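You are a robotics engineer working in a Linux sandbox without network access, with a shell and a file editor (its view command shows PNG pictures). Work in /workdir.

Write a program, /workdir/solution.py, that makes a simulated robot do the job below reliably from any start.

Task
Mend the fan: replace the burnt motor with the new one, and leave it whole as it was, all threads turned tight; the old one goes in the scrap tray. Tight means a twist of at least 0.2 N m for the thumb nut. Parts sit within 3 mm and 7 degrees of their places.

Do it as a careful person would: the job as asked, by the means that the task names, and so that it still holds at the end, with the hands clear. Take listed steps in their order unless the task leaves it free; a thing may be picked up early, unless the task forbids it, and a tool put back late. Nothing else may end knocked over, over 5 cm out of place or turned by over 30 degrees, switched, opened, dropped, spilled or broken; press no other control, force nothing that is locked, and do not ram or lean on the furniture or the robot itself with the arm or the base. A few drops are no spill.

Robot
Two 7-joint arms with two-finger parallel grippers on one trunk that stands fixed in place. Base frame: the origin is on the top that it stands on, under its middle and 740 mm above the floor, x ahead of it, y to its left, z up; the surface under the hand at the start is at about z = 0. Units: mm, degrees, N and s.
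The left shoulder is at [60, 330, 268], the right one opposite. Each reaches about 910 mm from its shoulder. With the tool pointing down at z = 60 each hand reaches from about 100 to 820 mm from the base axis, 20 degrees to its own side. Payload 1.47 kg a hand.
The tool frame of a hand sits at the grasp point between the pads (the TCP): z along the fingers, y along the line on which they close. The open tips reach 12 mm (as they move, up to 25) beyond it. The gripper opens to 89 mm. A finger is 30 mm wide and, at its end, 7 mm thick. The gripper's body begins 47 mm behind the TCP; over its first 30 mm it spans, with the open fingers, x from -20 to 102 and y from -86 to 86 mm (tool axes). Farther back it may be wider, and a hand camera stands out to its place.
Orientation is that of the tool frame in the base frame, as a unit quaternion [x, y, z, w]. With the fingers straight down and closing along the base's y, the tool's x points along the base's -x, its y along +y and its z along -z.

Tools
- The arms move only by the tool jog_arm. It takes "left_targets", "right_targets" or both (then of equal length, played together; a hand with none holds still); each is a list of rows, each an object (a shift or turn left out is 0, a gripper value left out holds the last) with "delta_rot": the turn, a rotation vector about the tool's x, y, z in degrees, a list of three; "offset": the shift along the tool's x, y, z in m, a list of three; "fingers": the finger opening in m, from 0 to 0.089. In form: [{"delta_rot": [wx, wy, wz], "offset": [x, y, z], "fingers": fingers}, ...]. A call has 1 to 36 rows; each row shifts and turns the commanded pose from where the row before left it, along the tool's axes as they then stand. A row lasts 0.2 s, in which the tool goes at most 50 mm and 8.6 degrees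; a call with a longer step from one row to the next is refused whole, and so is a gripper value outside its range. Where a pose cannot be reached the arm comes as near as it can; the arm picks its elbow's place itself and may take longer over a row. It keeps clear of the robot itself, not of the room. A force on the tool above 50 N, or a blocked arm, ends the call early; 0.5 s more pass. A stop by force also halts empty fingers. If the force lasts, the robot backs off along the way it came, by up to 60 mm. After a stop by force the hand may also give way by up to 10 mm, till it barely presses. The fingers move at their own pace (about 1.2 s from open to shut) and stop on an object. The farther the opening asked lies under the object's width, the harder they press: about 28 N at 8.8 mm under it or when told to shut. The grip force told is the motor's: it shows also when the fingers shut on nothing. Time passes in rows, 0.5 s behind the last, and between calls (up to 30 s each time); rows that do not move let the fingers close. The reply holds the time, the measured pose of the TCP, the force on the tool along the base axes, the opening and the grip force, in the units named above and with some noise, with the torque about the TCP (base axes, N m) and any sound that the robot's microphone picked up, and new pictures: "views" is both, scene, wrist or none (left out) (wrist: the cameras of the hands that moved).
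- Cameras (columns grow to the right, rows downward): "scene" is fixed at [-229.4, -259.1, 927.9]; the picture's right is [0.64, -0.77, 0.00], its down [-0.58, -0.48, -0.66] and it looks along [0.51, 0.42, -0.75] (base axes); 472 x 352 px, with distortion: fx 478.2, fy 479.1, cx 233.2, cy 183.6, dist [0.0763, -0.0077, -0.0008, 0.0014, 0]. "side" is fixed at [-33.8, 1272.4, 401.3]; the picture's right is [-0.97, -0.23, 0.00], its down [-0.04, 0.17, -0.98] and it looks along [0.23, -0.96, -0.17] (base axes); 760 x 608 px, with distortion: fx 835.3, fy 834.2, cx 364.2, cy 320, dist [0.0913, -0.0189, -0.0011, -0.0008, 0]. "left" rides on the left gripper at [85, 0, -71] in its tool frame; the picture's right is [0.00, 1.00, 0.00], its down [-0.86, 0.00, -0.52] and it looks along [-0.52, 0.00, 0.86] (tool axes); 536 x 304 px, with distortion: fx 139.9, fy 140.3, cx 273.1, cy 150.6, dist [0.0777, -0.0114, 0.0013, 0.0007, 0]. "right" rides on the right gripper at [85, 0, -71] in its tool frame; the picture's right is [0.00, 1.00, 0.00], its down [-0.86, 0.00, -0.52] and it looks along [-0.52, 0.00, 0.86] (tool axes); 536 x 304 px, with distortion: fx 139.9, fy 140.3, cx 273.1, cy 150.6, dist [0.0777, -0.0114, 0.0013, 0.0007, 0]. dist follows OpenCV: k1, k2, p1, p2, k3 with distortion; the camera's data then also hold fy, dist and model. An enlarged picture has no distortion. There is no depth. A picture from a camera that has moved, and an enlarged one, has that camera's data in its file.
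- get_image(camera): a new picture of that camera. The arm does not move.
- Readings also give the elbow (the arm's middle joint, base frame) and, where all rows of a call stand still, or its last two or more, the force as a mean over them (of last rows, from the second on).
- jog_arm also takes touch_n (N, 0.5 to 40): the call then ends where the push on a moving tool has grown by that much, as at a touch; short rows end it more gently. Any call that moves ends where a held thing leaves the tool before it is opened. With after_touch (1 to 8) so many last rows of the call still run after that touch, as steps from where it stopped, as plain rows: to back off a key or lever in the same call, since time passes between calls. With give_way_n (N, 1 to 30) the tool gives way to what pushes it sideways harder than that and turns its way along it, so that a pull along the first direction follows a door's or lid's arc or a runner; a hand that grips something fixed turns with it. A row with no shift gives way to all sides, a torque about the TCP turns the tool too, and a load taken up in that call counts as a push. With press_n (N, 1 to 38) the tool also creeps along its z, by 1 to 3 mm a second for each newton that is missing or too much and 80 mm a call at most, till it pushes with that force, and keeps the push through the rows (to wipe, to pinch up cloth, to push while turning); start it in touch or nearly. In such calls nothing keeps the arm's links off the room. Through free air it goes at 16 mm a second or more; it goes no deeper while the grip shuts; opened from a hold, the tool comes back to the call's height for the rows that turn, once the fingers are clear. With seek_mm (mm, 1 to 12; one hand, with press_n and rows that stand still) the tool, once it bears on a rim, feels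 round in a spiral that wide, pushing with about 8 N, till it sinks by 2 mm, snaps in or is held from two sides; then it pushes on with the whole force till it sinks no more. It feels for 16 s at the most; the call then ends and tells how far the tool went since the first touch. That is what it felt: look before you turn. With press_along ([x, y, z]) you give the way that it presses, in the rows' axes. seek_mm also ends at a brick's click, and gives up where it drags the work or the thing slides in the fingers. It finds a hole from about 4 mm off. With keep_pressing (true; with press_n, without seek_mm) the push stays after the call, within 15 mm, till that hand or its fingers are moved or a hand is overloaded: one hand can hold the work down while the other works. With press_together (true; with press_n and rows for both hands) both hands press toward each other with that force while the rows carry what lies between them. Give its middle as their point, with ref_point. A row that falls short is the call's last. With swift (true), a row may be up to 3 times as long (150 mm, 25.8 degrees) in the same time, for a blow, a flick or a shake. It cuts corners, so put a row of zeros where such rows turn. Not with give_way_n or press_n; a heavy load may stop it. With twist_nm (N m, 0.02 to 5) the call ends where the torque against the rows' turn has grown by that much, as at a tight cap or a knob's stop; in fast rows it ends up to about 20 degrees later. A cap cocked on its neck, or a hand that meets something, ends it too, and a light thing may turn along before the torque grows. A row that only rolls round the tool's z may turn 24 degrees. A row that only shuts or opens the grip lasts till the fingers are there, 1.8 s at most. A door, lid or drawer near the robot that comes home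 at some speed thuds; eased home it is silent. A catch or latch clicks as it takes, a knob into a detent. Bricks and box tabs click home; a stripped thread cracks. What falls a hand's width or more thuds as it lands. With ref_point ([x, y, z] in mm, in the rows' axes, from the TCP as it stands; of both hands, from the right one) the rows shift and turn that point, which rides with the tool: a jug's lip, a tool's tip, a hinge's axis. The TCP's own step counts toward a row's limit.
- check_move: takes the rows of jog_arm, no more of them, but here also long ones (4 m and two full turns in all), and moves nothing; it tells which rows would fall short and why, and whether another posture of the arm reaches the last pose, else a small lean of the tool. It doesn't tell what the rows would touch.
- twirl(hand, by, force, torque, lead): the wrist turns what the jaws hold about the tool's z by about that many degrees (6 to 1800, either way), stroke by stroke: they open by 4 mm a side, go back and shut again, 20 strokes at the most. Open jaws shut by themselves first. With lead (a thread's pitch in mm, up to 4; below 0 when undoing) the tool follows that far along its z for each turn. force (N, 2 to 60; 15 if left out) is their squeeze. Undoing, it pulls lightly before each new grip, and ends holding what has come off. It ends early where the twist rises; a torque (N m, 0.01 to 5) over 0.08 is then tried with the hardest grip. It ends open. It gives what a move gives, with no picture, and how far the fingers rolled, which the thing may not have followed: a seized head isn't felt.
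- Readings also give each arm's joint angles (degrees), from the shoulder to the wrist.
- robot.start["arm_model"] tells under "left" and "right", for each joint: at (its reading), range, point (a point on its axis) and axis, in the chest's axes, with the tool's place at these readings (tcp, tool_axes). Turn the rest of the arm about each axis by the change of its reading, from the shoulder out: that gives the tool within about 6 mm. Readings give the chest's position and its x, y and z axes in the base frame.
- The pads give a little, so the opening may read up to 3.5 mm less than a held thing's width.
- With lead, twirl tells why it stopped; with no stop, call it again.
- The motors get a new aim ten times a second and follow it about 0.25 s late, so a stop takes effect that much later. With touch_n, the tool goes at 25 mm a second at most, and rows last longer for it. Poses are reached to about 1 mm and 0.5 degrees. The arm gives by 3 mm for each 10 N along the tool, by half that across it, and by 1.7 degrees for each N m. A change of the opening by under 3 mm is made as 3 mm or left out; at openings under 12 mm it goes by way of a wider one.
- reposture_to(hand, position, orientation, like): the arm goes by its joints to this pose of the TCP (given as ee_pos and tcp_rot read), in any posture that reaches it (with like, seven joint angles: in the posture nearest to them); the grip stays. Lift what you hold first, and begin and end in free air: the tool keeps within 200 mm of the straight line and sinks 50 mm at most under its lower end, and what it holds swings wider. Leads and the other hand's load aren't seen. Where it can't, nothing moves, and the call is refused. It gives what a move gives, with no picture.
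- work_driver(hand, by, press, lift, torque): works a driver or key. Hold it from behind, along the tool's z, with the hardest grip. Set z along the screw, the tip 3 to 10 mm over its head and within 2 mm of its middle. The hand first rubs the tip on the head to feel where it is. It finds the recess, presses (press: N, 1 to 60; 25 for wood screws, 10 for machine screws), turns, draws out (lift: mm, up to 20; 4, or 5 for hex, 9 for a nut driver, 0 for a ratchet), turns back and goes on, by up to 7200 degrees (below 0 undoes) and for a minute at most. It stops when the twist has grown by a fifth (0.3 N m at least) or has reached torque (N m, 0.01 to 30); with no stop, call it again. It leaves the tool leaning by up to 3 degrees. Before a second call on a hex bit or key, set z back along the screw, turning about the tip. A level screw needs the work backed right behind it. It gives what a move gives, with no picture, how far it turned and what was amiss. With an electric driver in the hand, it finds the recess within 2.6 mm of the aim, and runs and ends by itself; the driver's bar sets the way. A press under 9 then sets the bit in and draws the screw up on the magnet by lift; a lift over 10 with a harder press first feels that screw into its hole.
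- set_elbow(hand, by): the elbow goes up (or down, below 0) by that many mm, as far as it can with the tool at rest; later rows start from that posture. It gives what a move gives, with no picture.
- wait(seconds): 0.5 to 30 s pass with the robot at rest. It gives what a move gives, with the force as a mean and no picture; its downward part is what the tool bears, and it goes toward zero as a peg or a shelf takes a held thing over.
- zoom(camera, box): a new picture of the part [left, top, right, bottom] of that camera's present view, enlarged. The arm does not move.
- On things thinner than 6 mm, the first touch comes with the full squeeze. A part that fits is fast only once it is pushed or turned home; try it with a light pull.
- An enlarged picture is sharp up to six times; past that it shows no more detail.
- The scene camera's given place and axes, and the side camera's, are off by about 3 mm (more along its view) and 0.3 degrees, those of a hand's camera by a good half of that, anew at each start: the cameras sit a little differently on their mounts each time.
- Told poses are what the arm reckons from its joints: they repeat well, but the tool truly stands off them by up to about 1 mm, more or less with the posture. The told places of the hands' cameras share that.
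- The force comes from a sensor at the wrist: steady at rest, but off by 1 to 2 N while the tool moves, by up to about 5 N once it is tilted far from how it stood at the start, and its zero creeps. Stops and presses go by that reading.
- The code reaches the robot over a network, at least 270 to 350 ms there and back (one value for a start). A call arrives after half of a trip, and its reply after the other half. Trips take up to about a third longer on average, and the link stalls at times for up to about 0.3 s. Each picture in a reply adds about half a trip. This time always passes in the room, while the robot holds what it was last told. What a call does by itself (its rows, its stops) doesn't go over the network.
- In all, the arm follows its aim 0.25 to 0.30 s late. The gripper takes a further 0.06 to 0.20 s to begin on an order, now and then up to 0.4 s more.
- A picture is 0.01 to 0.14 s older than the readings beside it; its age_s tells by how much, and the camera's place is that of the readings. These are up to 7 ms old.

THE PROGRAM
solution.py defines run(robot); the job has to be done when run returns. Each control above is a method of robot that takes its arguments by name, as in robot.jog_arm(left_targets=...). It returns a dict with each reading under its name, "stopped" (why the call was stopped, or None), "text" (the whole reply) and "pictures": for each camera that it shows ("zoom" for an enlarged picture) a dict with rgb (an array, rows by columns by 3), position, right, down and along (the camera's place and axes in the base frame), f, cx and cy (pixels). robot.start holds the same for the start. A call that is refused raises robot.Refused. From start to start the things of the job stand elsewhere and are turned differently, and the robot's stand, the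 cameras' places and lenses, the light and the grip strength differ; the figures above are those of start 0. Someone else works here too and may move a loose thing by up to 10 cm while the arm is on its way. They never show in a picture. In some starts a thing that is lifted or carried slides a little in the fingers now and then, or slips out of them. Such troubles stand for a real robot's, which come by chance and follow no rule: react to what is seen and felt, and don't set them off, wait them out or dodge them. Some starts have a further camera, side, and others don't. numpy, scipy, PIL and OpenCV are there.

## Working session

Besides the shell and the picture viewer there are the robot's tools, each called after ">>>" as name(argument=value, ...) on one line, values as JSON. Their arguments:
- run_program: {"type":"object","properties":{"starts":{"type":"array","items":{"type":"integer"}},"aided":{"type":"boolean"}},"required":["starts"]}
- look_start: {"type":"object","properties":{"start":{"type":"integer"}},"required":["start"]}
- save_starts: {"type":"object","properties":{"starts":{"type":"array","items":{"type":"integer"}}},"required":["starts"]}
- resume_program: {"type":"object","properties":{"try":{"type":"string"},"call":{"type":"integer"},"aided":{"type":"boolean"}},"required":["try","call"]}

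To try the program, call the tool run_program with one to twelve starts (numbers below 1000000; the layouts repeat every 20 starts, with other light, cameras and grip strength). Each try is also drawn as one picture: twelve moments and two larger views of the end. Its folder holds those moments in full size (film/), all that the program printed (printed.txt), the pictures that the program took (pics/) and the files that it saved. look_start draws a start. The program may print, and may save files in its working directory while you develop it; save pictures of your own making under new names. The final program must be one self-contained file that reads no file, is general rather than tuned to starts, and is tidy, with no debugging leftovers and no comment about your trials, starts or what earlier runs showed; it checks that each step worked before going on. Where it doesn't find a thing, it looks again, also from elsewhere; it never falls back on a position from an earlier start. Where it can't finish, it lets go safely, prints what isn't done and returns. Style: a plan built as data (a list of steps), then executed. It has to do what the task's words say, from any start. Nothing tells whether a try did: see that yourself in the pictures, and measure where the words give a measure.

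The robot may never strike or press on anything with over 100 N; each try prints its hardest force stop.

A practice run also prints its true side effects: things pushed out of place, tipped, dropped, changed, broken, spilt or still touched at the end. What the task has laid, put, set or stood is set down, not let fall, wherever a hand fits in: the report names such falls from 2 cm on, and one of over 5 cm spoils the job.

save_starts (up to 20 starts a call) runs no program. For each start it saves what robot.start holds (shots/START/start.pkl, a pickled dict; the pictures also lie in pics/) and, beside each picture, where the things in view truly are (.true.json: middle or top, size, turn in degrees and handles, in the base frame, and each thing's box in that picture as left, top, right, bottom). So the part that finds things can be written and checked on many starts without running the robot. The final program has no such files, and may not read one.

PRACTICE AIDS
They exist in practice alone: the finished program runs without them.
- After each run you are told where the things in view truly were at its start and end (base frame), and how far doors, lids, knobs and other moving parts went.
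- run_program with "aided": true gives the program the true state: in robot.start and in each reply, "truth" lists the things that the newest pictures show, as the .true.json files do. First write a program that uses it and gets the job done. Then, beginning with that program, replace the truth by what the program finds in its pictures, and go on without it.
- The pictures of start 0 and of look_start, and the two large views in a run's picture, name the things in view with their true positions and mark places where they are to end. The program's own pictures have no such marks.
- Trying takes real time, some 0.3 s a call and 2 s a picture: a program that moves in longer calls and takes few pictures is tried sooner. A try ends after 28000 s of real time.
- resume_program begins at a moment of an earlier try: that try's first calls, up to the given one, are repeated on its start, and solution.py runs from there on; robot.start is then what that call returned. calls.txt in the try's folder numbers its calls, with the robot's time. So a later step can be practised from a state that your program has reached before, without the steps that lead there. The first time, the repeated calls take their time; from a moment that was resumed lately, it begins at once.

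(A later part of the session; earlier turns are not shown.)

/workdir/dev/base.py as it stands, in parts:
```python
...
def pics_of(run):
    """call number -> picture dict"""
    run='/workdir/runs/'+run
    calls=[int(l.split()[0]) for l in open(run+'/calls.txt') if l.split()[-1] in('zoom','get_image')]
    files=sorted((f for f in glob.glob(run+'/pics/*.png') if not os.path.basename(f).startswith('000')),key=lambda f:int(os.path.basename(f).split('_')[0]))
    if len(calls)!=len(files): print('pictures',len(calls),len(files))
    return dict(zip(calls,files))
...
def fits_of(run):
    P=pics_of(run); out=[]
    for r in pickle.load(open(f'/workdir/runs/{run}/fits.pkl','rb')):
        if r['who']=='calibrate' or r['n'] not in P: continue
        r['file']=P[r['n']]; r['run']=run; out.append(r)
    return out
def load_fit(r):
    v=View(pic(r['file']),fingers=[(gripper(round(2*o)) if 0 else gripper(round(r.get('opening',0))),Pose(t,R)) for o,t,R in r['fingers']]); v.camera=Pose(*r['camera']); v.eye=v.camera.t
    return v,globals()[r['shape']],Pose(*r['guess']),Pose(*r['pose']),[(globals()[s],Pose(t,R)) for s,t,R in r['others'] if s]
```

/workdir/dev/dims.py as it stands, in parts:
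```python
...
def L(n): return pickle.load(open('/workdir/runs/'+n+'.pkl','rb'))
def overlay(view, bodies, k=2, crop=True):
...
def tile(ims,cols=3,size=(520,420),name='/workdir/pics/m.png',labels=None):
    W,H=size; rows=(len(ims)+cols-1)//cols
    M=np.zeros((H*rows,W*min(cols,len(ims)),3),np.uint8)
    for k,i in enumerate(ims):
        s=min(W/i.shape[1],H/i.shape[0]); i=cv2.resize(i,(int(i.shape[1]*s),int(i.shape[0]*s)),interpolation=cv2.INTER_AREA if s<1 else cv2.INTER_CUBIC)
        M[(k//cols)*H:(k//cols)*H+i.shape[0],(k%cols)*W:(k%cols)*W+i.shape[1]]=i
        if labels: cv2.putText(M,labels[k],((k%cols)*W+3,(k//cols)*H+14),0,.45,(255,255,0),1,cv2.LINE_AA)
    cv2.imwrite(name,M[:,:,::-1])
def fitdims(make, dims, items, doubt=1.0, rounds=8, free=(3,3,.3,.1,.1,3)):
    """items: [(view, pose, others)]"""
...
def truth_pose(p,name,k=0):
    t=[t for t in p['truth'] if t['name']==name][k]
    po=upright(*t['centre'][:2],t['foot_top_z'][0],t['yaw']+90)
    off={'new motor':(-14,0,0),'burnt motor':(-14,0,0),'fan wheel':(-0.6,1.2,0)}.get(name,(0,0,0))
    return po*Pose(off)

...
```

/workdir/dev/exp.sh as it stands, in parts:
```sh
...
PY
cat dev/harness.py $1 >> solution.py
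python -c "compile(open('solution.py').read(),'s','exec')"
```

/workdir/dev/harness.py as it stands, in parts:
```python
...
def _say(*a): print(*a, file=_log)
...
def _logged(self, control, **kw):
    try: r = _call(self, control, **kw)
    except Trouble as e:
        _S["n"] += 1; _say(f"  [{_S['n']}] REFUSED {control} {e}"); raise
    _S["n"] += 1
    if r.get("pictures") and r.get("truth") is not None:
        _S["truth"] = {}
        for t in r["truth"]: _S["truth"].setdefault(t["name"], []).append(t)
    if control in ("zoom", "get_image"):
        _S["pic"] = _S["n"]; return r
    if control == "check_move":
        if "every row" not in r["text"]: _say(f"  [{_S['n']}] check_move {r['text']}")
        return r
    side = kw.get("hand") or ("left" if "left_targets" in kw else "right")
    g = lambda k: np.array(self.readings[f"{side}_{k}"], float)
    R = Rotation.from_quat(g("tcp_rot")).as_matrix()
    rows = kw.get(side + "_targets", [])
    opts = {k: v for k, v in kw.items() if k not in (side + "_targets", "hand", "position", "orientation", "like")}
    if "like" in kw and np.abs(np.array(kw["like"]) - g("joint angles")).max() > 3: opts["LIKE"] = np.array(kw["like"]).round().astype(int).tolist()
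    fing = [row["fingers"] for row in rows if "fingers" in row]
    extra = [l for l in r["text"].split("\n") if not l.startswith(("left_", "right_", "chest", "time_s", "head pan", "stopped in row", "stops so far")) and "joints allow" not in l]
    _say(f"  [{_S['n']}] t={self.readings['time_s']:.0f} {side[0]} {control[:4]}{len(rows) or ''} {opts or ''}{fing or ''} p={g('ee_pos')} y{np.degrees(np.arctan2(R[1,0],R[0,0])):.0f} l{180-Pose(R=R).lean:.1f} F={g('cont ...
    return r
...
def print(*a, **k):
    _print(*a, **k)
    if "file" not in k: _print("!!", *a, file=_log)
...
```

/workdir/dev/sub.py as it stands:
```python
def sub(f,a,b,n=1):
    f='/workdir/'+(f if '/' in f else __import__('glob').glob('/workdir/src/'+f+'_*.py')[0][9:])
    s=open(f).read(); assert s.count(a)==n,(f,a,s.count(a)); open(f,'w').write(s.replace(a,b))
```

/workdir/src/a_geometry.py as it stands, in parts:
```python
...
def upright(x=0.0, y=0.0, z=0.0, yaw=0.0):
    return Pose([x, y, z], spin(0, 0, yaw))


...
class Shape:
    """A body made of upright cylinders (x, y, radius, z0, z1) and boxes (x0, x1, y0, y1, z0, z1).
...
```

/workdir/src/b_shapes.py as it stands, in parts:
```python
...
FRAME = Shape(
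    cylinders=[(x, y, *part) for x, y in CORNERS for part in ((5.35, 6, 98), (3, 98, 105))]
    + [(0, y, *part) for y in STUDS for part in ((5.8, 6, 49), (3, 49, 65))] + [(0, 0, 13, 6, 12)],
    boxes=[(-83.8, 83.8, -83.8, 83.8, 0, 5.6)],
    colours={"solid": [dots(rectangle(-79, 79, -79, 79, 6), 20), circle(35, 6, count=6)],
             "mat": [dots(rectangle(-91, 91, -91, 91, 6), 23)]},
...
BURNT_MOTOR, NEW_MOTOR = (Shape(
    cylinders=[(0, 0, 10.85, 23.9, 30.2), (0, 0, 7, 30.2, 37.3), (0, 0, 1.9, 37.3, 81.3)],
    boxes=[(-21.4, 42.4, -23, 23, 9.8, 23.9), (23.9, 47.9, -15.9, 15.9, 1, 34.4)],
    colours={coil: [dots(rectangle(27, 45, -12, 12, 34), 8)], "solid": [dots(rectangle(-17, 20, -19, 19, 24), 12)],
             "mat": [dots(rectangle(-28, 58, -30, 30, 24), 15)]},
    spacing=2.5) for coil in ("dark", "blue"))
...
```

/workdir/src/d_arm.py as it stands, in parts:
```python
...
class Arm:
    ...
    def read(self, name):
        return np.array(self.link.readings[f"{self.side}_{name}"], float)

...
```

```bash
cd /workdir && sed -n '/def L(n)/,$p' dev/dims.py; cat dev/pm.py
```

```text
def L(n): return pickle.load(open('/workdir/runs/'+n+'.pkl','rb'))
def overlay(view, bodies, k=2, crop=True):
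    im = cv2.resize((255*(view.rgb/255)**.7).astype(np.uint8), None, fx=k, fy=k, interpolation=cv2.INTER_CUBIC)
    allp=[]
    for i,(sh,po) in enumerate(bodies):
        _,px,n,_ = view.edges(sh,po,[b for j,b in enumerate(bodies) if j!=i])
        o,w = view.nearest_edges(px,n)
        for p,ww in zip(px,w):
            cv2.circle(im,tuple(np.rint(((p+.5)*k-.5)*8).astype(int).tolist()),8,(0,255,0) if ww>.06 else (255,0,0),-1,cv2.LINE_AA,3)
        allp.append(px)
    if crop and len(np.vstack(allp)):
        a=np.vstack(allp); lo=np.maximum(0,(a.min(0)-12)*k).astype(int); hi=((a.max(0)+12)*k).astype(int)
        im=im[lo[1]:hi[1],lo[0]:hi[0]]
    return im
def tile(ims,cols=3,size=(520,420),name='/workdir/pics/m.png',labels=None):
    W,H=size; rows=(len(ims)+cols-1)//cols
    M=np.zeros((H*rows,W*min(cols,len(ims)),3),np.uint8)
    for k,i in enumerate(ims):
        s=min(W/i.shape[1],H/i.shape[0]); i=cv2.resize(i,(int(i.shape[1]*s),int(i.shape[0]*s)),interpolation=cv2.INTER_AREA if s<1 else cv2.INTER_CUBIC)
        M[(k//cols)*H:(k//cols)*H+i.shape[0],(k%cols)*W:(k%cols)*W+i.shape[1]]=i
        if labels: cv2.putText(M,labels[k],((k%cols)*W+3,(k//cols)*H+14),0,.45,(255,255,0),1,cv2.LINE_AA)
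    cv2.imwrite(name,M[:,:,::-1])
def fitdims(make, dims, items, doubt=1.0, rounds=8, free=(3,3,.3,.1,.1,3)):
    """items: [(view, pose, others)]"""
    names=list(dims); d=np.array([dims[n] for n in names],float); d0=d.copy()
    sh=make(**dims)
    poses=[fit(v,sh,p,[5,5,0,0,0,4],o)[0] for v,p,o in items]
    nd=len(d); st=np.zeros((len(items),6)); free=np.array(free)
    for r in range(rounds):
        sh=make(**dict(zip(names,d))); shs=[make(**dict(zip(names,d+1e-4*e))) for e in np.eye(nd)]
        N=np.zeros((nd+6*len(items),)*2); b=np.zeros(len(N))
        N[:nd,:nd]+=np.eye(nd)/doubt**2; b[:nd]-=(d-d0)/doubt**2
        for i,(v,_,o) in enumerate(items):
            po=poses[i]; e=po.inverse(v.eye)
            pts,px,nr,g=v.edges(sh,po,o); off,w=v.nearest_edges(px,nr,6 if r<4 else 4)
            base=sh.outline(e); idx=np.array([np.argmin(np.linalg.norm(base-q,axis=1)) for q in po.inverse(pts)])
            Jd=np.stack([(((s.outline(e)[idx]-base[idx])@po.R.T)*g).sum(1)/1e-4 if len(s.points)==len(sh.points) else 0*off for s in shs],1)
            J=np.zeros((len(pts),len(N))); J[:,:nd]=Jd; sl=slice(nd+6*i,nd+6*i+6); J[:,sl]=leverage(pts,g,po.t)
            N+=(J.T*w)@J; b+=(J.T*w)@off
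            N[sl,sl]+=np.diag(1/free**2); b[sl]-=st[i]/free**2
        x=np.linalg.solve(N,b); d+=x[:nd]
        for i in range(len(items)):
            c=x[nd+6*i:nd+6*i+6]; st[i]+=c; poses[i]=moved(poses[i],c,poses[i].t)
    sd=np.sqrt(np.diag(np.linalg.inv(N)))[:nd]
    print(', '.join(f'{n}={x:.2f}(±{s:.2f})' for n,x,s in zip(names,d,sd)))
    sh=make(**dict(zip(names,d)))
    for (v,p,o),po in zip(items,poses): print('  ',po.t-p.t,round(wrap(po.yaw-p.yaw),2),round(agreement(v,sh,po,o),2))
    return sh,poses
def truth_pose(p,name,k=0):
    t=[t for t in p['truth'] if t['name']==name][k]
    po=upright(*t['centre'][:2],t['foot_top_z'][0],t['yaw']+90)
    off={'new motor':(-14,0,0),'burnt motor':(-14,0,0),'fan wheel':(-0.6,1.2,0)}.get(name,(0,0,0))
    return po*Pose(off)

def joint(models, items, rounds=10, verbose=True, mounts=None):
    """models: {name:(make,dims,doubt)}; items: [(view, camkey, model, pose, sigma6, others_fn)]"""
    off={}; x0=[]; sg=[]
    for m,(mk,d,db) in models.items(): off[m]=slice(len(x0),len(x0)+len(d)); x0+=list(d.values()); sg+=[db]*len(d)
    for c in sorted({i[1] for i in items},key=str): off[c]=slice(len(x0),len(x0)+6); x0+=list((mounts or {}).get(c,[0]*6)); sg+=[4,4,4,.4,.4,.4] if 'side' in str(c) else [2,2,2,.2,.2,.2]
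    for k,i in enumerate(items): off[k]=slice(len(x0),len(x0)+6); x0+=[0]*6; sg+=list(i[4])
    x0=np.array(x0,float); sg=np.array(sg,float); x=x0.copy()
    for r in range(rounds):
        N=np.diag(1/sg**2); b=-(x-x0)/sg**2; S={}
        for m,(mk,d,db) in models.items():
            v=x[off[m]]; S[m]=(mk(**dict(zip(d,v))),[mk(**dict(zip(d,v+1e-4*e))) for e in np.eye(len(v))])
        out=[]
        for k,(v,c,m,p,s6,ofn) in enumerate(items):
            v.remount(x[off[c]]); sh,shs=S[m]; po=moved(p,x[off[k]],p.t)
            o=[(S[n][0] if isinstance(n,str) else n,po*q) for n,q in ofn]
            mt=fit(v,sh,po,[6,6,0,0,0,3] if r==0 else [2,2,0,0,0,1],o)[0] if r<3 else po
            e=mt.inverse(v.eye)
            pts,px,nr,g=v.edges(sh,mt,o); f,w=v.nearest_edges(px,nr,6 if r<6 else 4)
            f=f+((pts-po(mt.inverse(pts)))*g).sum(1)
            base=sh.outline(e); idx=np.array([np.argmin(np.linalg.norm(base-q,axis=1)) for q in mt.inverse(pts)])
            J=np.zeros((len(pts),len(x)))
            if shs: J[:,off[m]]=np.stack([(((s.outline(e)[idx]-base[idx])@po.R.T)*g).sum(1)/1e-4 if len(s.points)==len(sh.points) else 0*f for s in shs],1)
            J[:,off[k]]=leverage(pts,g,po.t); J[:,off[c]]=-leverage(pts,g,v.eye)@np.kron(np.eye(2),v.camera.R)
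            if 'side' in str(c): w=w*.1
            N+=(J.T*w)@J; b+=(J.T*w)@f
            out.append((v,[(sh,po)]+o,f'{k} {m} {agreement(v,sh,po,o):.2f} {x[off[k]].round(1)}'))
        x+=np.linalg.solve(N,b)
    sd=np.sqrt(np.diag(np.linalg.inv(N)))
    for m,(mk,d,db) in models.items(): print(m,', '.join(f'{n}={a:.2f}(±{s:.1f})' for n,a,s in zip(d,x[off[m]],sd[off[m]])))
    for c in {i[1] for i in items}: print(c,x[off[c]],sd[off[c]])
    if verbose:
        for o in out: print(o[2])
    return out
from dims import *
def frame(w,h,rp,zs,zp,rg,rs,zt,zo,ro,rr,zr):
    return Shape([c for x in (-70,70) for y in (-70,70) for c in ((x,y,rp,h,zs),(x,y,rg,zs,zp))]+[c for y in (-54,54) for c in ((0,y,ro,h,zo),(0,y,rs,zo,zt))]+[(0,0,rr,h,zr)],[(-w,w,-w,w,0,h)],spacing=4)
def guard(rc,zc,rk,zk,zr,wr,ws,z0,r1,r2,r3,r4):
    return Shape([(x,y,rc,0,zc) for x in (-70,70) for y in (-70,70)]+[(0,0,rk,z0,zk)],rods=[(circle(r,zr,count=60),wr) for r in (r1,r2,r3,r4)]+[(l,ws) for l in around([[12,12,zr],[64,64,zr]],4)],spacing=4)
def motor(x0,x1,w,z0,z1,c0,c1,cw,cb,cz,r1,b1,r2,b2,rs,zt):
    return Shape([(0,0,r1,z1,b1),(0,0,r2,b1,b2),(0,0,rs,b2,zt)],[(x0,x1,-w,w,z0,z1),(c0,c1,-cw,cw,cb,cz)],spacing=2.5)
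def nut(r,z0,z1,rh):
    return Shape([(0,0,r,z0,z1)],lines=[circle(rh,z1)],spacing=1.5)
def grommet(r,z1,rn,z2,rh):
    return Shape([(0,0,r,0,z1),(0,0,rn,z1,z2)],lines=[circle(rh,z2)],spacing=1.5)
def bridge(w,l,z0,z1,rc,rh,fl,fw):
    return Shape([],[(-w,w,-l,l,z0,z1),(-w,-w+fw,-fl,fl,0,z0),(w-fw,w,-fl,fl,0,z0)],lines=[circle(rc,z1),circle(rh,z1,0,54),circle(rh,z1,0,-54)],spacing=2.5)
B0=[(9,2.5,16),(24.5,7,16),(41.5,14,16),(50.5,12.5,15),(54,3.5,12),(53.5,-9.5,7),(49.5,-18.5,4),(43,-25,2),(33.5,-25,1),(19.5,-14.5,1),(8,-5,1)]
def wheel(r,zt,**k):
    B=np.array(list(k.values())).reshape(-1,3)
    return Shape([(0,0,r,0,zt)],lines=around(B,5),spacing=2.5)
def tray(a,b,h):
    return Shape([],[(-a,a,-b,b,0,h)],spacing=6)
MODELS={
 'frame':(frame,dict(w=84,h=6,rp=5.3,zs=98,zp=106,rg=3,rs=3,zt=65,zo=49,ro=5.8,rr=13,zr=12),1),
 'guard':(guard,dict(rc=7.5,zc=13,rk=16,zk=26,zr=11.5,wr=1.3,ws=2.5,z0=10,r1=28,r2=41,r3=54,r4=67),1),
 'motor':(motor,dict(x0=-21,x1=42,w=23,z0=7,z1=22,c0=24,c1=47,cw=16,cb=0,cz=33,r1=11,b1=28,r2=7,b2=36,rs=2,zt=80),2),
 'nut':(nut,dict(r=12.4,z0=3,z1=17,rh=3.2),1),
 'grommet':(grommet,dict(r=12.4,z1=11,rn=9.6,z2=15,rh=7.3),1),
 'bridge':(bridge,dict(w=16.5,l=66,z0=9,z1=12,rc=10.5,rh=3.8,fl=60,fw=1.5),1),
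 'wheel':(wheel,dict(r=9,zt=31,**{f'{c}{i}':v for i,b in enumerate(B0) for c,v in zip('xyz',b)}),2),
}
def fingers(width):
    h=width/2; tip=np.interp(width,[0,24,50,70,89],[24,25,22.8,18.5,12.2])
    bx=[(-37,37,-51,51,-150,-47)]
    for s in (-1,1):
        for x,y0,y1,z0,z1 in ((15.5,0,7,tip-8,tip),(15.5,0,14,tip-45,tip-8),(10,0,35,tip-58,tip-40),(10,0,52,-50,tip-52)):
            bx.append((-x,x,*sorted((s*(h+y0),s*(h+y1))),z0,z1))
    return Shape(boxes=bx,spacing=10)
def V(p):
    return View(p,fingers=[(fingers(p['width']),Pose(p['tcp'],p['R']))] if 'tcp' in p else [])
```

```bash
cd /workdir && cat > /tmp/v1.py <<'E'
exec(open('/workdir/dev/base.py').read())
fs=fits_of('021_start16'); ims=[];lab=[]
for n,who,k in ((208,'confirm',0),(219,'check_grip',0),(219,'check_grip',1),(295,'sits',0)):
    r=[r for r in fs if r['n']==n and r['who']==who][k]; r['opening']=46 if who=='check_grip' else 58
    v,sh,g,p,o=load_fit(r); print(v.rgb.shape)
    ims.append(overlay(v,[(sh,p)]+[b for b in o if b[0] is FRAME][:0],k=3)); lab.append(f'{n} {who} {k}')
tile(ims,2,(760,640),labels=lab)
E
python /tmp/v1.py
```

```text
(306, 536, 3)
(306, 536, 3)
(306, 536, 3)
(306, 536, 3)
```

View /workdir/pics/m.png

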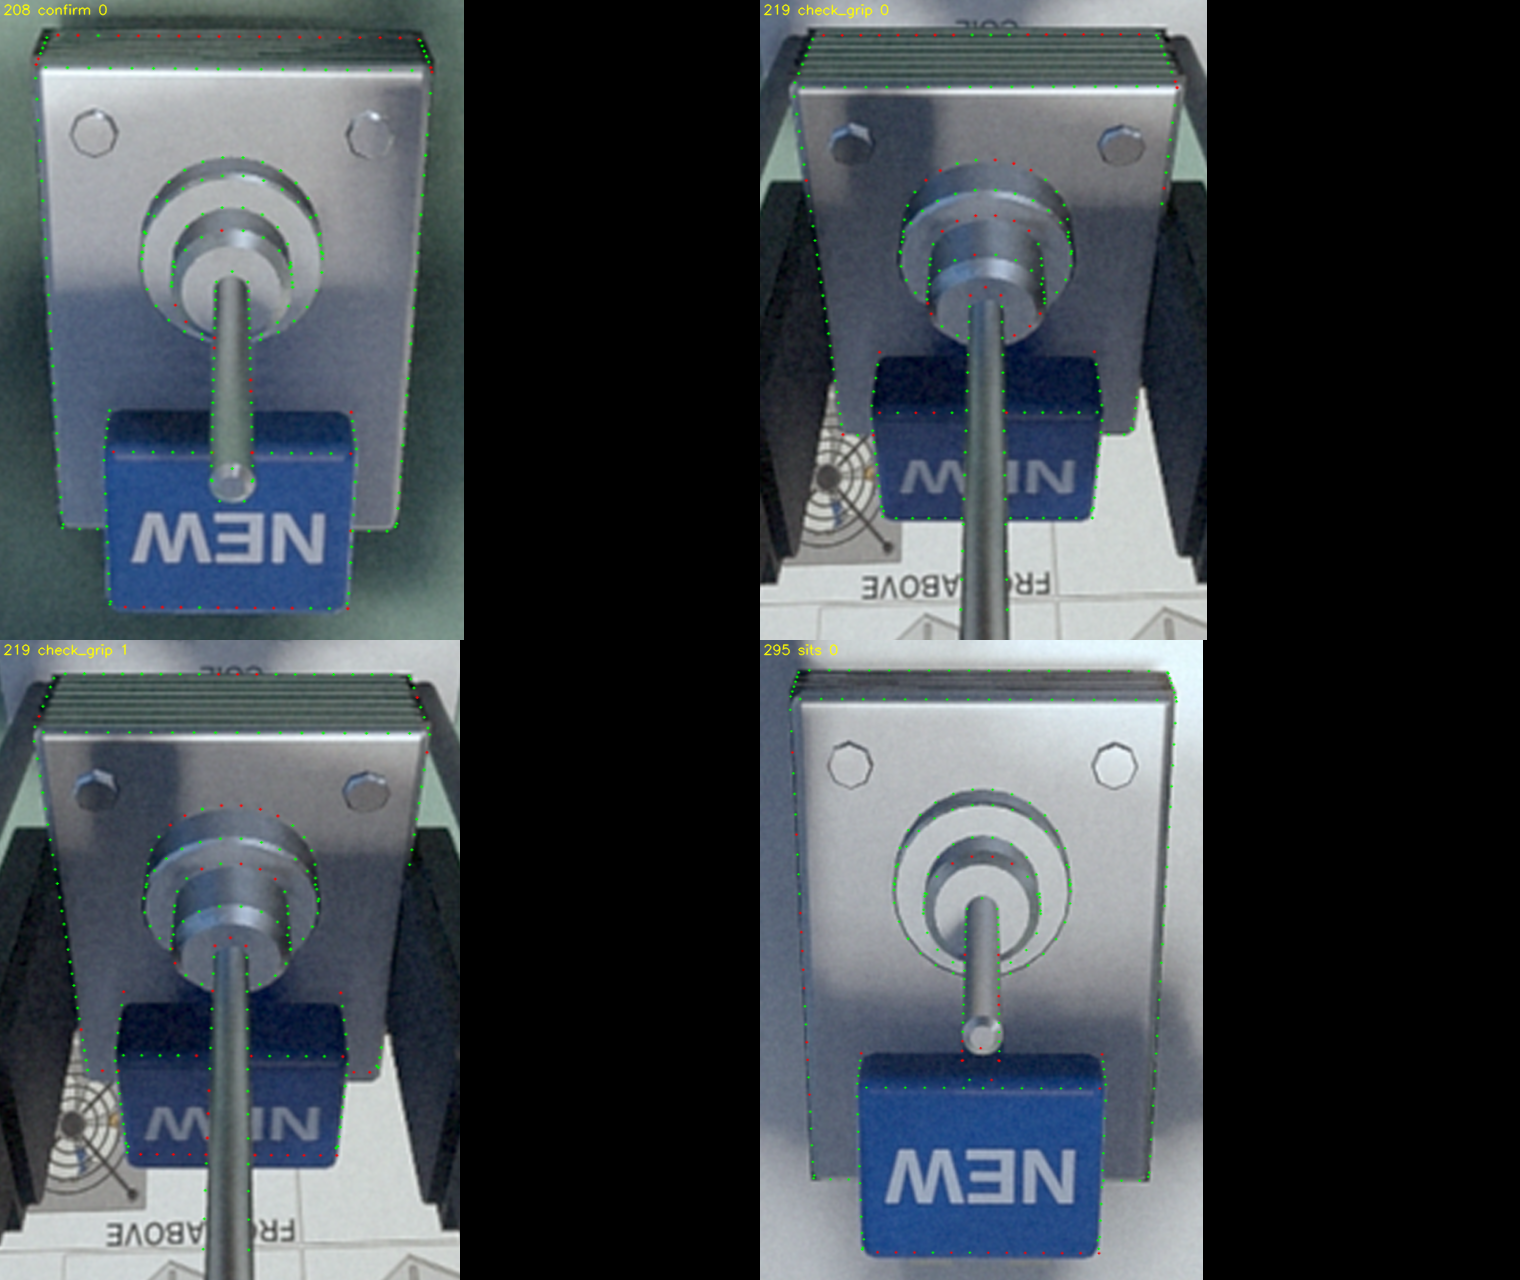

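```bash
cd /workdir && ls runs/015_start16 runs/014_start16 | head -60; cat dev/d3.py
```

```text
runs/014_start16:
calls.txt
film
film.png
p011_grommetheld.pkl
p011_grommetheld.png
p019_grommet.pkl
p019_grommet.png
p023_burnt.pkl
p023_burnt.png
p034_motorheld.pkl
p034_motorheld.png
p036_side.pkl
p036_side.png
p043_tray.pkl
p043_tray.png
p046_seat.pkl
p046_seat.png
p048_side.pkl
p048_side.png
p050_sidenew.pkl
p050_sidenew.png
pics
printed.txt
solution.py

runs/015_start16:
calls.txt
film
film.png
p004_new.pkl
p004_new.png
p009_newheld.pkl
p009_newheld.png
p013_side.pkl
p013_side.png
p016_side.pkl
p016_side.png
p019_newin.pkl
p019_newin.png
p025_grommetheld.pkl
p025_grommetheld.png
p030_side.pkl
p030_side.png
p033_gin.pkl
p033_gin.png
p036_bridge.pkl
p036_bridge.png
p040_bridgeheld.pkl
p040_bridgeheld.png
p045_side.pkl
p045_side.png
p048_bin.pkl
p048_bin.png
pics
printed.txt
solution.py
from pm import *
import json,glob
def leaf(x0,xt,zt,w,xb):
    return Shape(lines=[[[x0,-w,0],[x0,w,0],[xt,w,zt],[xt,-w,zt],[x0,-w,0]]],spacing=8)
def trayf(a,b,h):
    return Shape(lines=[rectangle(-a,a,-b,b,h)],spacing=5)
items=[];rows=[]
for s in range(20):
    st=pickle.load(open(f'/workdir/shots/{s}/start.pkl','rb'))
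    tr={}
    for f in glob.glob(f'/workdir/shots/{s}/pics/*.true.json'):
        j=json.load(open(f))
        for t in (j if isinstance(j,list) else j['things']): tr[t['name']]=t
    g=lambda n:(tr[n].get('centre') or tr[n].get('top'))[:2]+[tr[n]['yaw']] if n in tr else None
    print(s,'fan',g('fan frame'),'new',g('new motor'),'leaf',g('leaflet'),'L',np.round(st['left_ee_pos']),'R',np.round(st['right_ee_pos']),np.round(st['right_elbow']))
    for side in ('left','right'):
        p=st['pictures'][side]
        v=View(p,fingers=[(fingers(89),Pose(st[side+'_ee_pos'],Rotation.from_quat(st[side+'_tcp_rot']).as_matrix()))])
        x,y,a=g('leaflet')
        if s<8: items.append((v,(s,side),'leaf',upright(x,y,0,a+90),[.4,.4,.1,.1,.1,.4],[]))
        if s<8 and side=='right' and g('scrap'): items.append((v,(s,side),'tray',upright(*g('scrap')[:2]),[.4,.4,.1,.1,.1,.4],[]))
items=[i for i in items if len(i[0].edges(trayf(65,75,35),i[3])[0])>20]
out=joint({'leaf':(leaf,dict(x0=-96,xt=40,zt=265,w=210,xb=96),10),'tray':(trayf,dict(a=65,b=75,h=35),2)},items,10,False)
tile([overlay(v,b,2,False) for v,b,l in out[:6]],2,(800,450))
```

```bash
cd /workdir && cat > /tmp/v2.py <<'E'
exec(open('/workdir/dev/base.py').read())
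ims=[]
for n in ('014_start16/p036_side','014_start16/p048_side','014_start16/p050_sidenew','015_start16/p013_side','015_start16/p025_grommetheld','015_start16/p030_side'):
    ims.append((255*(L(n)['rgb']/255)**.7).astype(np.uint8))
tile(ims,3,(640,512))
E
python /tmp/v2.py
```

```text
(no output)
```

View /workdir/pics/m.png

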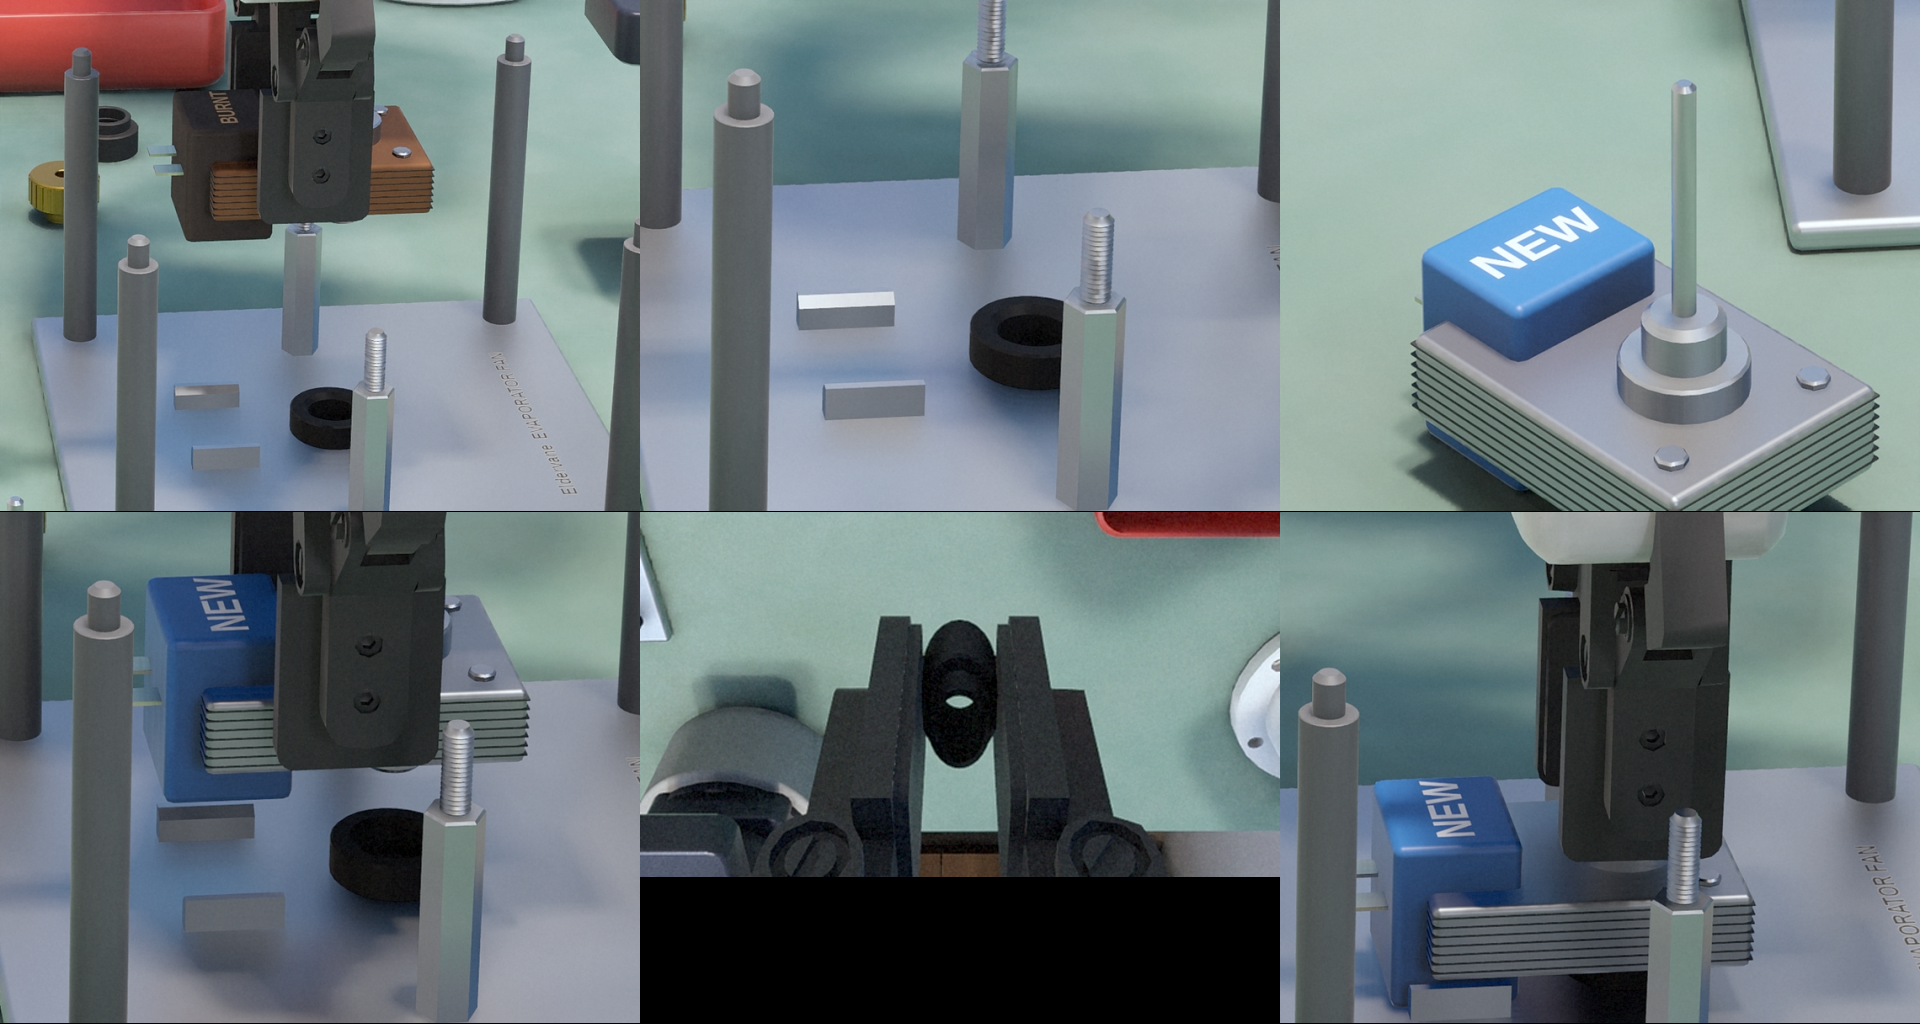

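```bash
cd /workdir && cat > dev/refit.py <<'E'
exec(open('/workdir/dev/base.py').read())
import re
TN={'FRAME':'fan frame','NEW_MOTOR':'new motor','BURNT_MOTOR':'burnt motor','BRIDGE':'motor bridge','NUT':'thumb nut','WHEEL':'fan wheel','GUARD':'fan guard','GROMMET':'grommet'}
def openings(run):
    out={}; 
    for l in open(f'/workdir/runs/{run}/log.txt'):
        m=re.match(r'\s+\[(\d+)\] t=\d+ (.) .* w=(\S+) g=',l)
        if m: out[int(m[1])]=float(m[3])
    return out
def items_of(runs,shapes,whos,first=24):
    out=[]
    for run in runs:
        W=openings(run); seen=set()
        for r in fits_of(run):
            if r['shape'] in shapes and r['who'] in whos and r['n']>first and (r['n'],r['shape']) not in seen and r['score']>.5:
                ts=r['truth'].get(TN[r['shape']])
                if not ts: continue
                seen.add((r['n'],r['shape']))
                r['opening']=W[max(k for k in W if k<r['n'])]
                tp=min((truth_pose({'truth':[t]},t['name']) for t in ts),key=lambda p:np.linalg.norm(p.t-r['pose'][0]))
                r['tp']=tp; r['tilt']=min(ts,key=lambda t:np.linalg.norm(np.array(t['centre'])-r['pose'][0]))['tilt']; out.append(r)
    return out
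RUNS=[f'021_start{s}' for s in (0,2,9,14,16,17,18,19)]
E
cat > /tmp/v3.py <<'E'
exec(open('/workdir/dev/refit.py').read())
rs=items_of(RUNS,('NEW_MOTOR','BURNT_MOTOR'),('confirm','check_grip','sits','note_layout'))
from collections import Counter
print(Counter((r['run'],r['who']) for r in rs))
keep=[];c=Counter()
for r in rs:
    c[r['run'],r['who']]+=1
    if c[r['run'],r['who']]<=2 and r['tilt']<=1: keep.append(r)
def motor(x0,x1,w,z0,z1,c0,c1,cw,cz,r1,b1,r2,b2,rs,zt):
    return Shape([(0,0,r1,z1,b1),(0,0,r2,b1,b2),(0,0,rs,b2,zt)],[(x0,x1,-w,w,z0,z1),(c0,c1,-cw,cw,1,cz)],spacing=2.5)
items=[]
for r in keep:
    v,sh,g,p,o=load_fit(r); items.append((v,upright(*p.t[:2],r['tp'].t[2],r['tp'].yaw),[b for b in o if b[0] is not sh and b[0] is not BURNT_MOTOR]))
for init in (dict(x0=-21.4,x1=42.4,w=23,z0=8,z1=24,c0=24,c1=48,cw=16,cz=34,r1=11,b1=30.5,r2=7,b2=39,rs=1.9,zt=81.5),):
    sh,poses=fitdims(motor,init,items,doubt=.7,free=(3,3,.3,.2,.2,3))
for r,p in zip(keep,poses): print(r['run'],r['n'],r['who'],p.t-r['tp'].t,round(p.lean,1))
tile([overlay(v,[(sh,p)]+o[:0],3) for (v,_,o),p in list(zip(items,poses))[::3]][:8],4,(480,520))
E
python /tmp/v3.py
```

```text
Counter({('021_start16', 'check_grip'): 9, ('021_start16', 'confirm'): 2, ('021_start2', 'note_layout'): 1, ('021_start9', 'note_layout'): 1, ('021_start9', 'confirm'): 1, ('021_start16', 'note_layout'): 1, ('021_start16', 'sits'): 1, ('021_start17', 'note_layout'): 1, ('021_start18', 'note_layout'): 1, ('021_start19', 'note_layout'): 1})
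x0=-21.17(±0.09), x1=42.08(±0.13), w=23.12(±0.05), z0=8.12(±0.33), z1=24.40(±0.25), c0=23.63(±0.12), c1=48.56(±0.13), cw=15.63(±0.04), cz=35.05(±0.24), r1=10.59(±0.04), b1=31.06(±0.29), r2=7.01(±0.04), b2=38.63(±0.26), rs=2.01(±0.03), zt=81.01(±0.32)
   [ 0.08 -0.13 -0.06] 0.2 0.77
   [-0.31 -0.04 -0.05] -0.65 0.83
   [1.45 5.4  0.02] 1.81 0.25
   [ 0.19 -0.01 -0.02] -0.18 0.74
   [-0.25  0.22 -0.08] 0.11 0.84
   [-0.44  0.3   0.28] -0.0 0.88
   [-0.79  0.2  -0.3 ] -0.06 0.89
   [-0.12 -0.18  0.1 ] -0.14 0.91
   [ 1.55 -0.05  0.05] -0.4 0.92
   [ 0.24 -0.03  0.02] 0.59 0.86
   [ 0.11  0.05 -0.04] -1.12 0.82
   [ 0.28 -0.14  0.03] -0.42 0.85
021_start2 98 note_layout [-0.36 -0.42 -0.06] 0.1
021_start9 93 note_layout [-0.38  1.9  -0.05] 0.1
021_start9 225 confirm [1.3  6.94 0.02] 0.0
021_start16 92 note_layout [-0.7   0.2  -0.02] 0.0
021_start16 206 confirm [-0.16 -0.54 -0.08] 0.1
021_start16 208 confirm [ 0.21 -0.52  0.28] 0.1
021_start16 219 check_grip [ 0.56  0.56 -0.3 ] 0.1
021_start16 226 check_grip [1.81 1.04 0.1 ] 0.0
021_start16 295 sits [-0.05  0.29  0.05] 0.3
021_start17 89 note_layout [-0.16  0.7   0.02] 0.0
021_start18 91 note_layout [-0.19 -0.7  -0.04] 0.0
021_start19 98 note_layout [ 1.3  -2.1   0.03] 0.1
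```

View /workdir/pics/m.png

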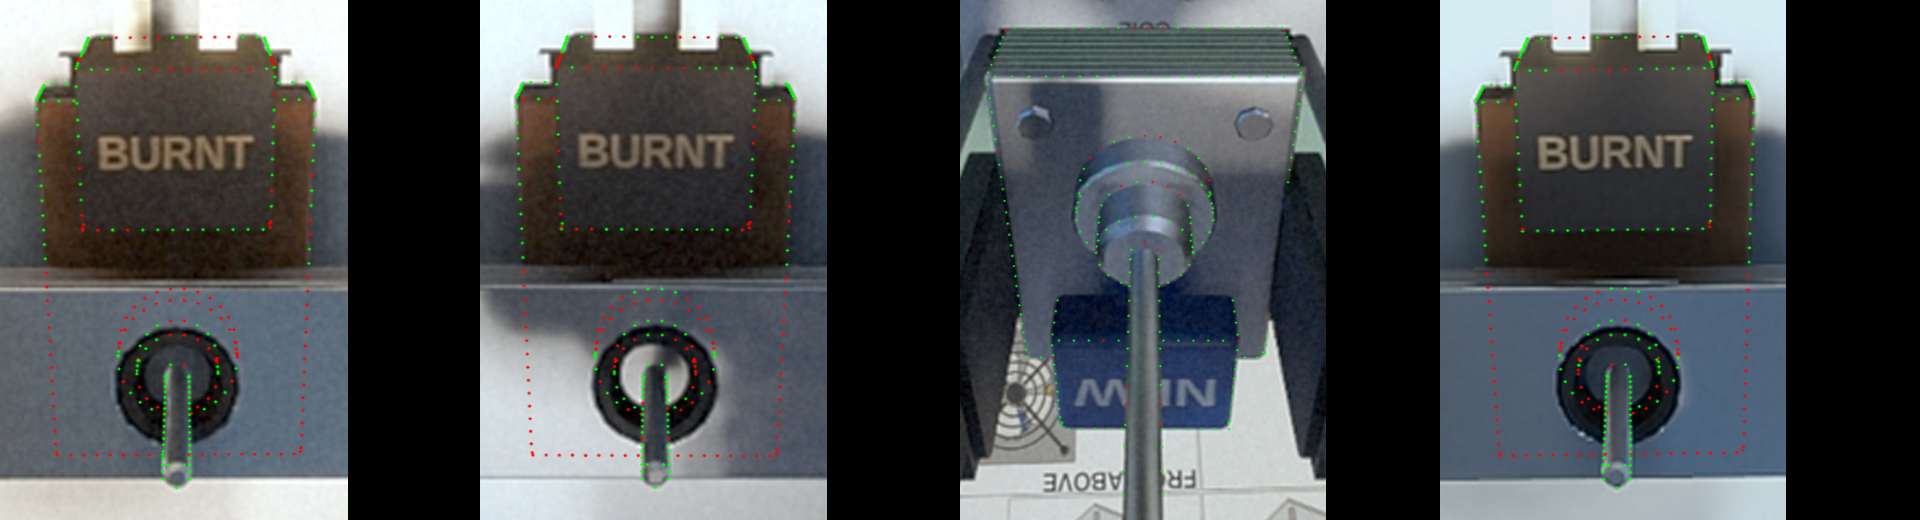

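```bash
cd /workdir && for s in 0 9 17 16; do echo $s $(ls runs/021_start$s/pics/*.png | wc -l) $(grep -c "zoom\|get_image" runs/021_start$s/calls.txt) $(wc -l < runs/021_start$s/calls.txt); ls runs/021_start$s | tr '\n' ' ' | cut -c1-300; echo; done; sed -n 145,156p runs/021_start9/calls.txt; python - <<'E'
import pickle
f=pickle.load(open('/workdir/runs/021_start0/fits.pkl','rb')); print(len(f)); print([(r['n'],r['shape'],r['who'],round(r['score'],2)) for r in f][-70:-50]); print(f[-1]['truth'].keys())
E
```

```text
0 121 117 506
calls.txt film film.png fits.pkl log.txt pics printed.txt solution.py state_0009.pkl state_0040.pkl state_0079.pkl state_0084.pkl state_0106.pkl state_0109.pkl state_0133.pkl state_0157.pkl state_0179.pkl state_0201.pkl state_0222.pkl state_0256.pkl state_0349.pkl state_0372.pkl state_0409.pkl state

9 147 143 622
calls.txt film film.png fits.pkl log.txt pics printed.txt solution.py state_0009.pkl state_0023.pkl state_0062.pkl state_0066.pkl state_0090.pkl state_0093.pkl state_0116.pkl state_0146.pkl state_0170.pkl state_0198.pkl state_0222.pkl state_0474.pkl state_0558.pkl state_0581.pkl state_0607.pkl state

17 253 249 562
calls.txt film film.png fits.pkl log.txt pics printed.txt solution.py state_0009.pkl state_0023.pkl state_0061.pkl state_0064.pkl state_0086.pkl state_0089.pkl state_0113.pkl state_0136.pkl state_0160.pkl state_0184.pkl state_0205.pkl state_0256.pkl state_0561.pkl 

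16 164 160 453
calls.txt film film.png fits.pkl log.txt pics printed.txt solution.py state_0009.pkl state_0024.pkl state_0062.pkl state_0067.pkl state_0089.pkl state_0092.pkl state_0115.pkl state_0138.pkl state_0160.pkl state_0182.pkl state_0203.pkl state_0295.pkl state_0451.pkl 

145 610.9 s jog_arm
146 611.2 s zoom
147 612.0 s check_move
148 613.5 s jog_arm
149 615.7 s jog_arm
150 616.8 s jog_arm
151 618.8 s jog_arm
152 623.7 s jog_arm
153 625.7 s jog_arm
154 627.4 s jog_arm
155 632.1 s reposture_to
156 632.5 s get_image
140
[(277, 'FRAME', 'confirm', 0.95), (278, 'GROMMET', 'check_grip', 0.66), (278, 'GROMMET', 'check_grip', 0.68), (284, 'FRAME', 'confirm', 0.95), (285, 'GROMMET', 'check_grip', 0.71), (285, 'GROMMET', 'check_grip', 0.69), (291, 'FRAME', 'confirm', 0.96), (292, 'GROMMET', 'check_grip', 0.69), (292, 'GROMMET', 'check_grip', 0.67), (300, 'FRAME', 'confirm', 0.96), (301, 'GROMMET', 'check_grip', 0.67), (301, 'GROMMET', 'check_grip', 0.66), (307, 'FRAME', 'confirm', 0.96), (308, 'GROMMET', 'check_grip', 0.67), (308, 'GROMMET', 'check_grip', 0.66), (317, 'FRAME', 'confirm', 0.95), (318, 'GROMMET', 'check_grip', 0.64), (318, 'GROMMET', 'check_grip', 0.63), (324, 'FRAME', 'confirm', 0.95), (325, 'GROMMET', 'check_grip', 0.7)]
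dict_keys(['new motor', 'grommet', 'motor bridge', 'fan wheel', 'thumb nut', 'fan guard', 'burnt motor', 'scrap', 'fan frame', 'leaflet', 'scrap tray'])
```

```bash
cd /workdir && python - <<'E'
exec(open('dev/sub.py').read())
sub('dev/base.py',"""    if len(calls)!=len(files)""","""    if int(os.path.basename(run)[:3])<=24:
        for k in [int(l.split(']')[0][3:]) for l in open(run+'/log.txt') if 'REFUSED' in l]: calls=[c+(c>=k) for c in calls]
    if len(calls)!=len(files)""")
sub('dev/harness.py',"""        _S["n"] += 1; _say(f"  [{_S['n']}] REFUSED {control} {e}"); raise""","""        _say(f"  [{_S['n']}] REFUSED {control} {e} {[(k, np.round(v, 2).tolist()) for k, v in kw.items() if k in ('position', 'orientation', 'like')]} {kw.get('hand')} at {[self.readings[s + '_joint angles'] for s in ('left', 'right')]}"); raise""")
E
sed -i "s/('confirm','check_grip','sits','note_layout'))/('confirm','check_grip','sits'))/; s/<=2 and r\['tilt'\]<=1/<=3 and r['tilt']<=1/" /tmp/v3.py; python /tmp/v3.py
```

```text
Counter({('021_start9', 'check_grip'): 28, ('021_start16', 'check_grip'): 9, ('021_start17', 'check_grip'): 4, ('021_start0', 'confirm'): 2, ('021_start0', 'check_grip'): 2, ('021_start9', 'confirm'): 2, ('021_start16', 'confirm'): 2, ('021_start17', 'confirm'): 2, ('021_start0', 'sits'): 1, ('021_start9', 'sits'): 1, ('021_start16', 'sits'): 1, ('021_start17', 'sits'): 1})
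x0=-21.57(±0.04), x1=41.93(±0.08), w=23.04(±0.03), z0=8.80(±0.18), z1=24.84(±0.13), c0=23.90(±0.06), c1=48.55(±0.08), cw=15.73(±0.02), cz=35.10(±0.12), r1=10.67(±0.02), b1=30.93(±0.13), r2=7.01(±0.02), b2=38.44(±0.12), rs=1.96(±0.02), zt=81.21(±0.21)
   [-0.14  0.24 -0.03] -0.14 0.92
   [-0.34  0.45  0.2 ] 0.02 0.9
   [-0.46  0.29 -0.07] 0.26 0.9
   [0.3  0.07 0.09] -0.26 0.88
   [1.96 0.32 0.33] -0.02 0.91
   [0.4  0.51 0.13] -0.55 0.9
   [0.51 0.54 0.05] -0.24 0.93
   [0.06 0.05 0.31] 0.27 0.83
   [0.81 0.03 0.33] 0.29 0.82
   [-0.37  0.04  0.67] -0.31 0.81
   [-0.11 -0.09  0.6 ] -0.54 0.92
   [-0.1   0.09 -0.27] 0.22 0.84
   [-0.28  0.16  0.06] 0.02 0.9
   [-0.67  0.21 -0.41] -0.08 0.88
   [-0.01 -0.16 -0.  ] -0.21 0.91
   [-0.47  0.05 -0.38] -0.33 0.9
   [1.55 0.04 0.01] -0.45 0.9
   [ 0.52 -0.34 -0.15] 0.42 0.79
   [ 0.27 -0.11 -0.25] 0.53 0.74
   [ 1.96  0.05 -0.73] 0.33 0.87
   [ 1.71  0.35 -0.63] -0.2 0.84
   [ 1.98  0.11 -0.23] -0.17 0.84
   [0.96 0.11 0.02] 0.52 0.86
021_start0 225 confirm [ 1.02 -0.18 -0.03] 0.1
021_start0 227 confirm [ 1.42 -0.39  0.2 ] 0.1
021_start0 238 check_grip [ 2.    0.81 -0.07] 0.2
021_start0 247 check_grip [1.87 1.42 0.09] 0.1
021_start0 256 sits [1.83 0.99 0.33] 0.2
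021_start9 225 confirm [0.25 2.05 0.13] 0.2
021_start9 227 confirm [0.23 1.23 0.05] 0.2
021_start9 237 check_grip [-2.12  1.02  0.31] 0.2
021_start9 244 check_grip [-0.04  0.41  0.33] 0.1
021_start9 253 check_grip [-2.7  -0.    0.67] 0.2
021_start9 474 sits [-0.01  0.44  0.6 ] 0.1
021_start16 206 confirm [-0.   -0.67 -0.27] 0.0
021_start16 208 confirm [ 0.37 -0.65  0.06] 0.1
021_start16 219 check_grip [ 0.68  0.57 -0.41] 0.1
021_start16 226 check_grip [ 1.92  1.07 -0.  ] 0.1
021_start16 234 check_grip [ 0.78  1.02 -0.38] 0.2
021_start16 295 sits [-0.05  0.38  0.01] 0.3
021_start17 211 confirm [-0.61 -0.32 -0.15] 0.1
021_start17 213 confirm [-0.3   0.18 -0.25] 0.1
021_start17 223 check_grip [ 2.25 -0.04 -0.73] 0.2
021_start17 230 check_grip [ 2.28  0.14 -0.63] 0.1
021_start17 239 check_grip [ 2.34  0.38 -0.23] 0.1
021_start17 256 sits [0.18 0.05 0.02] 0.3
```

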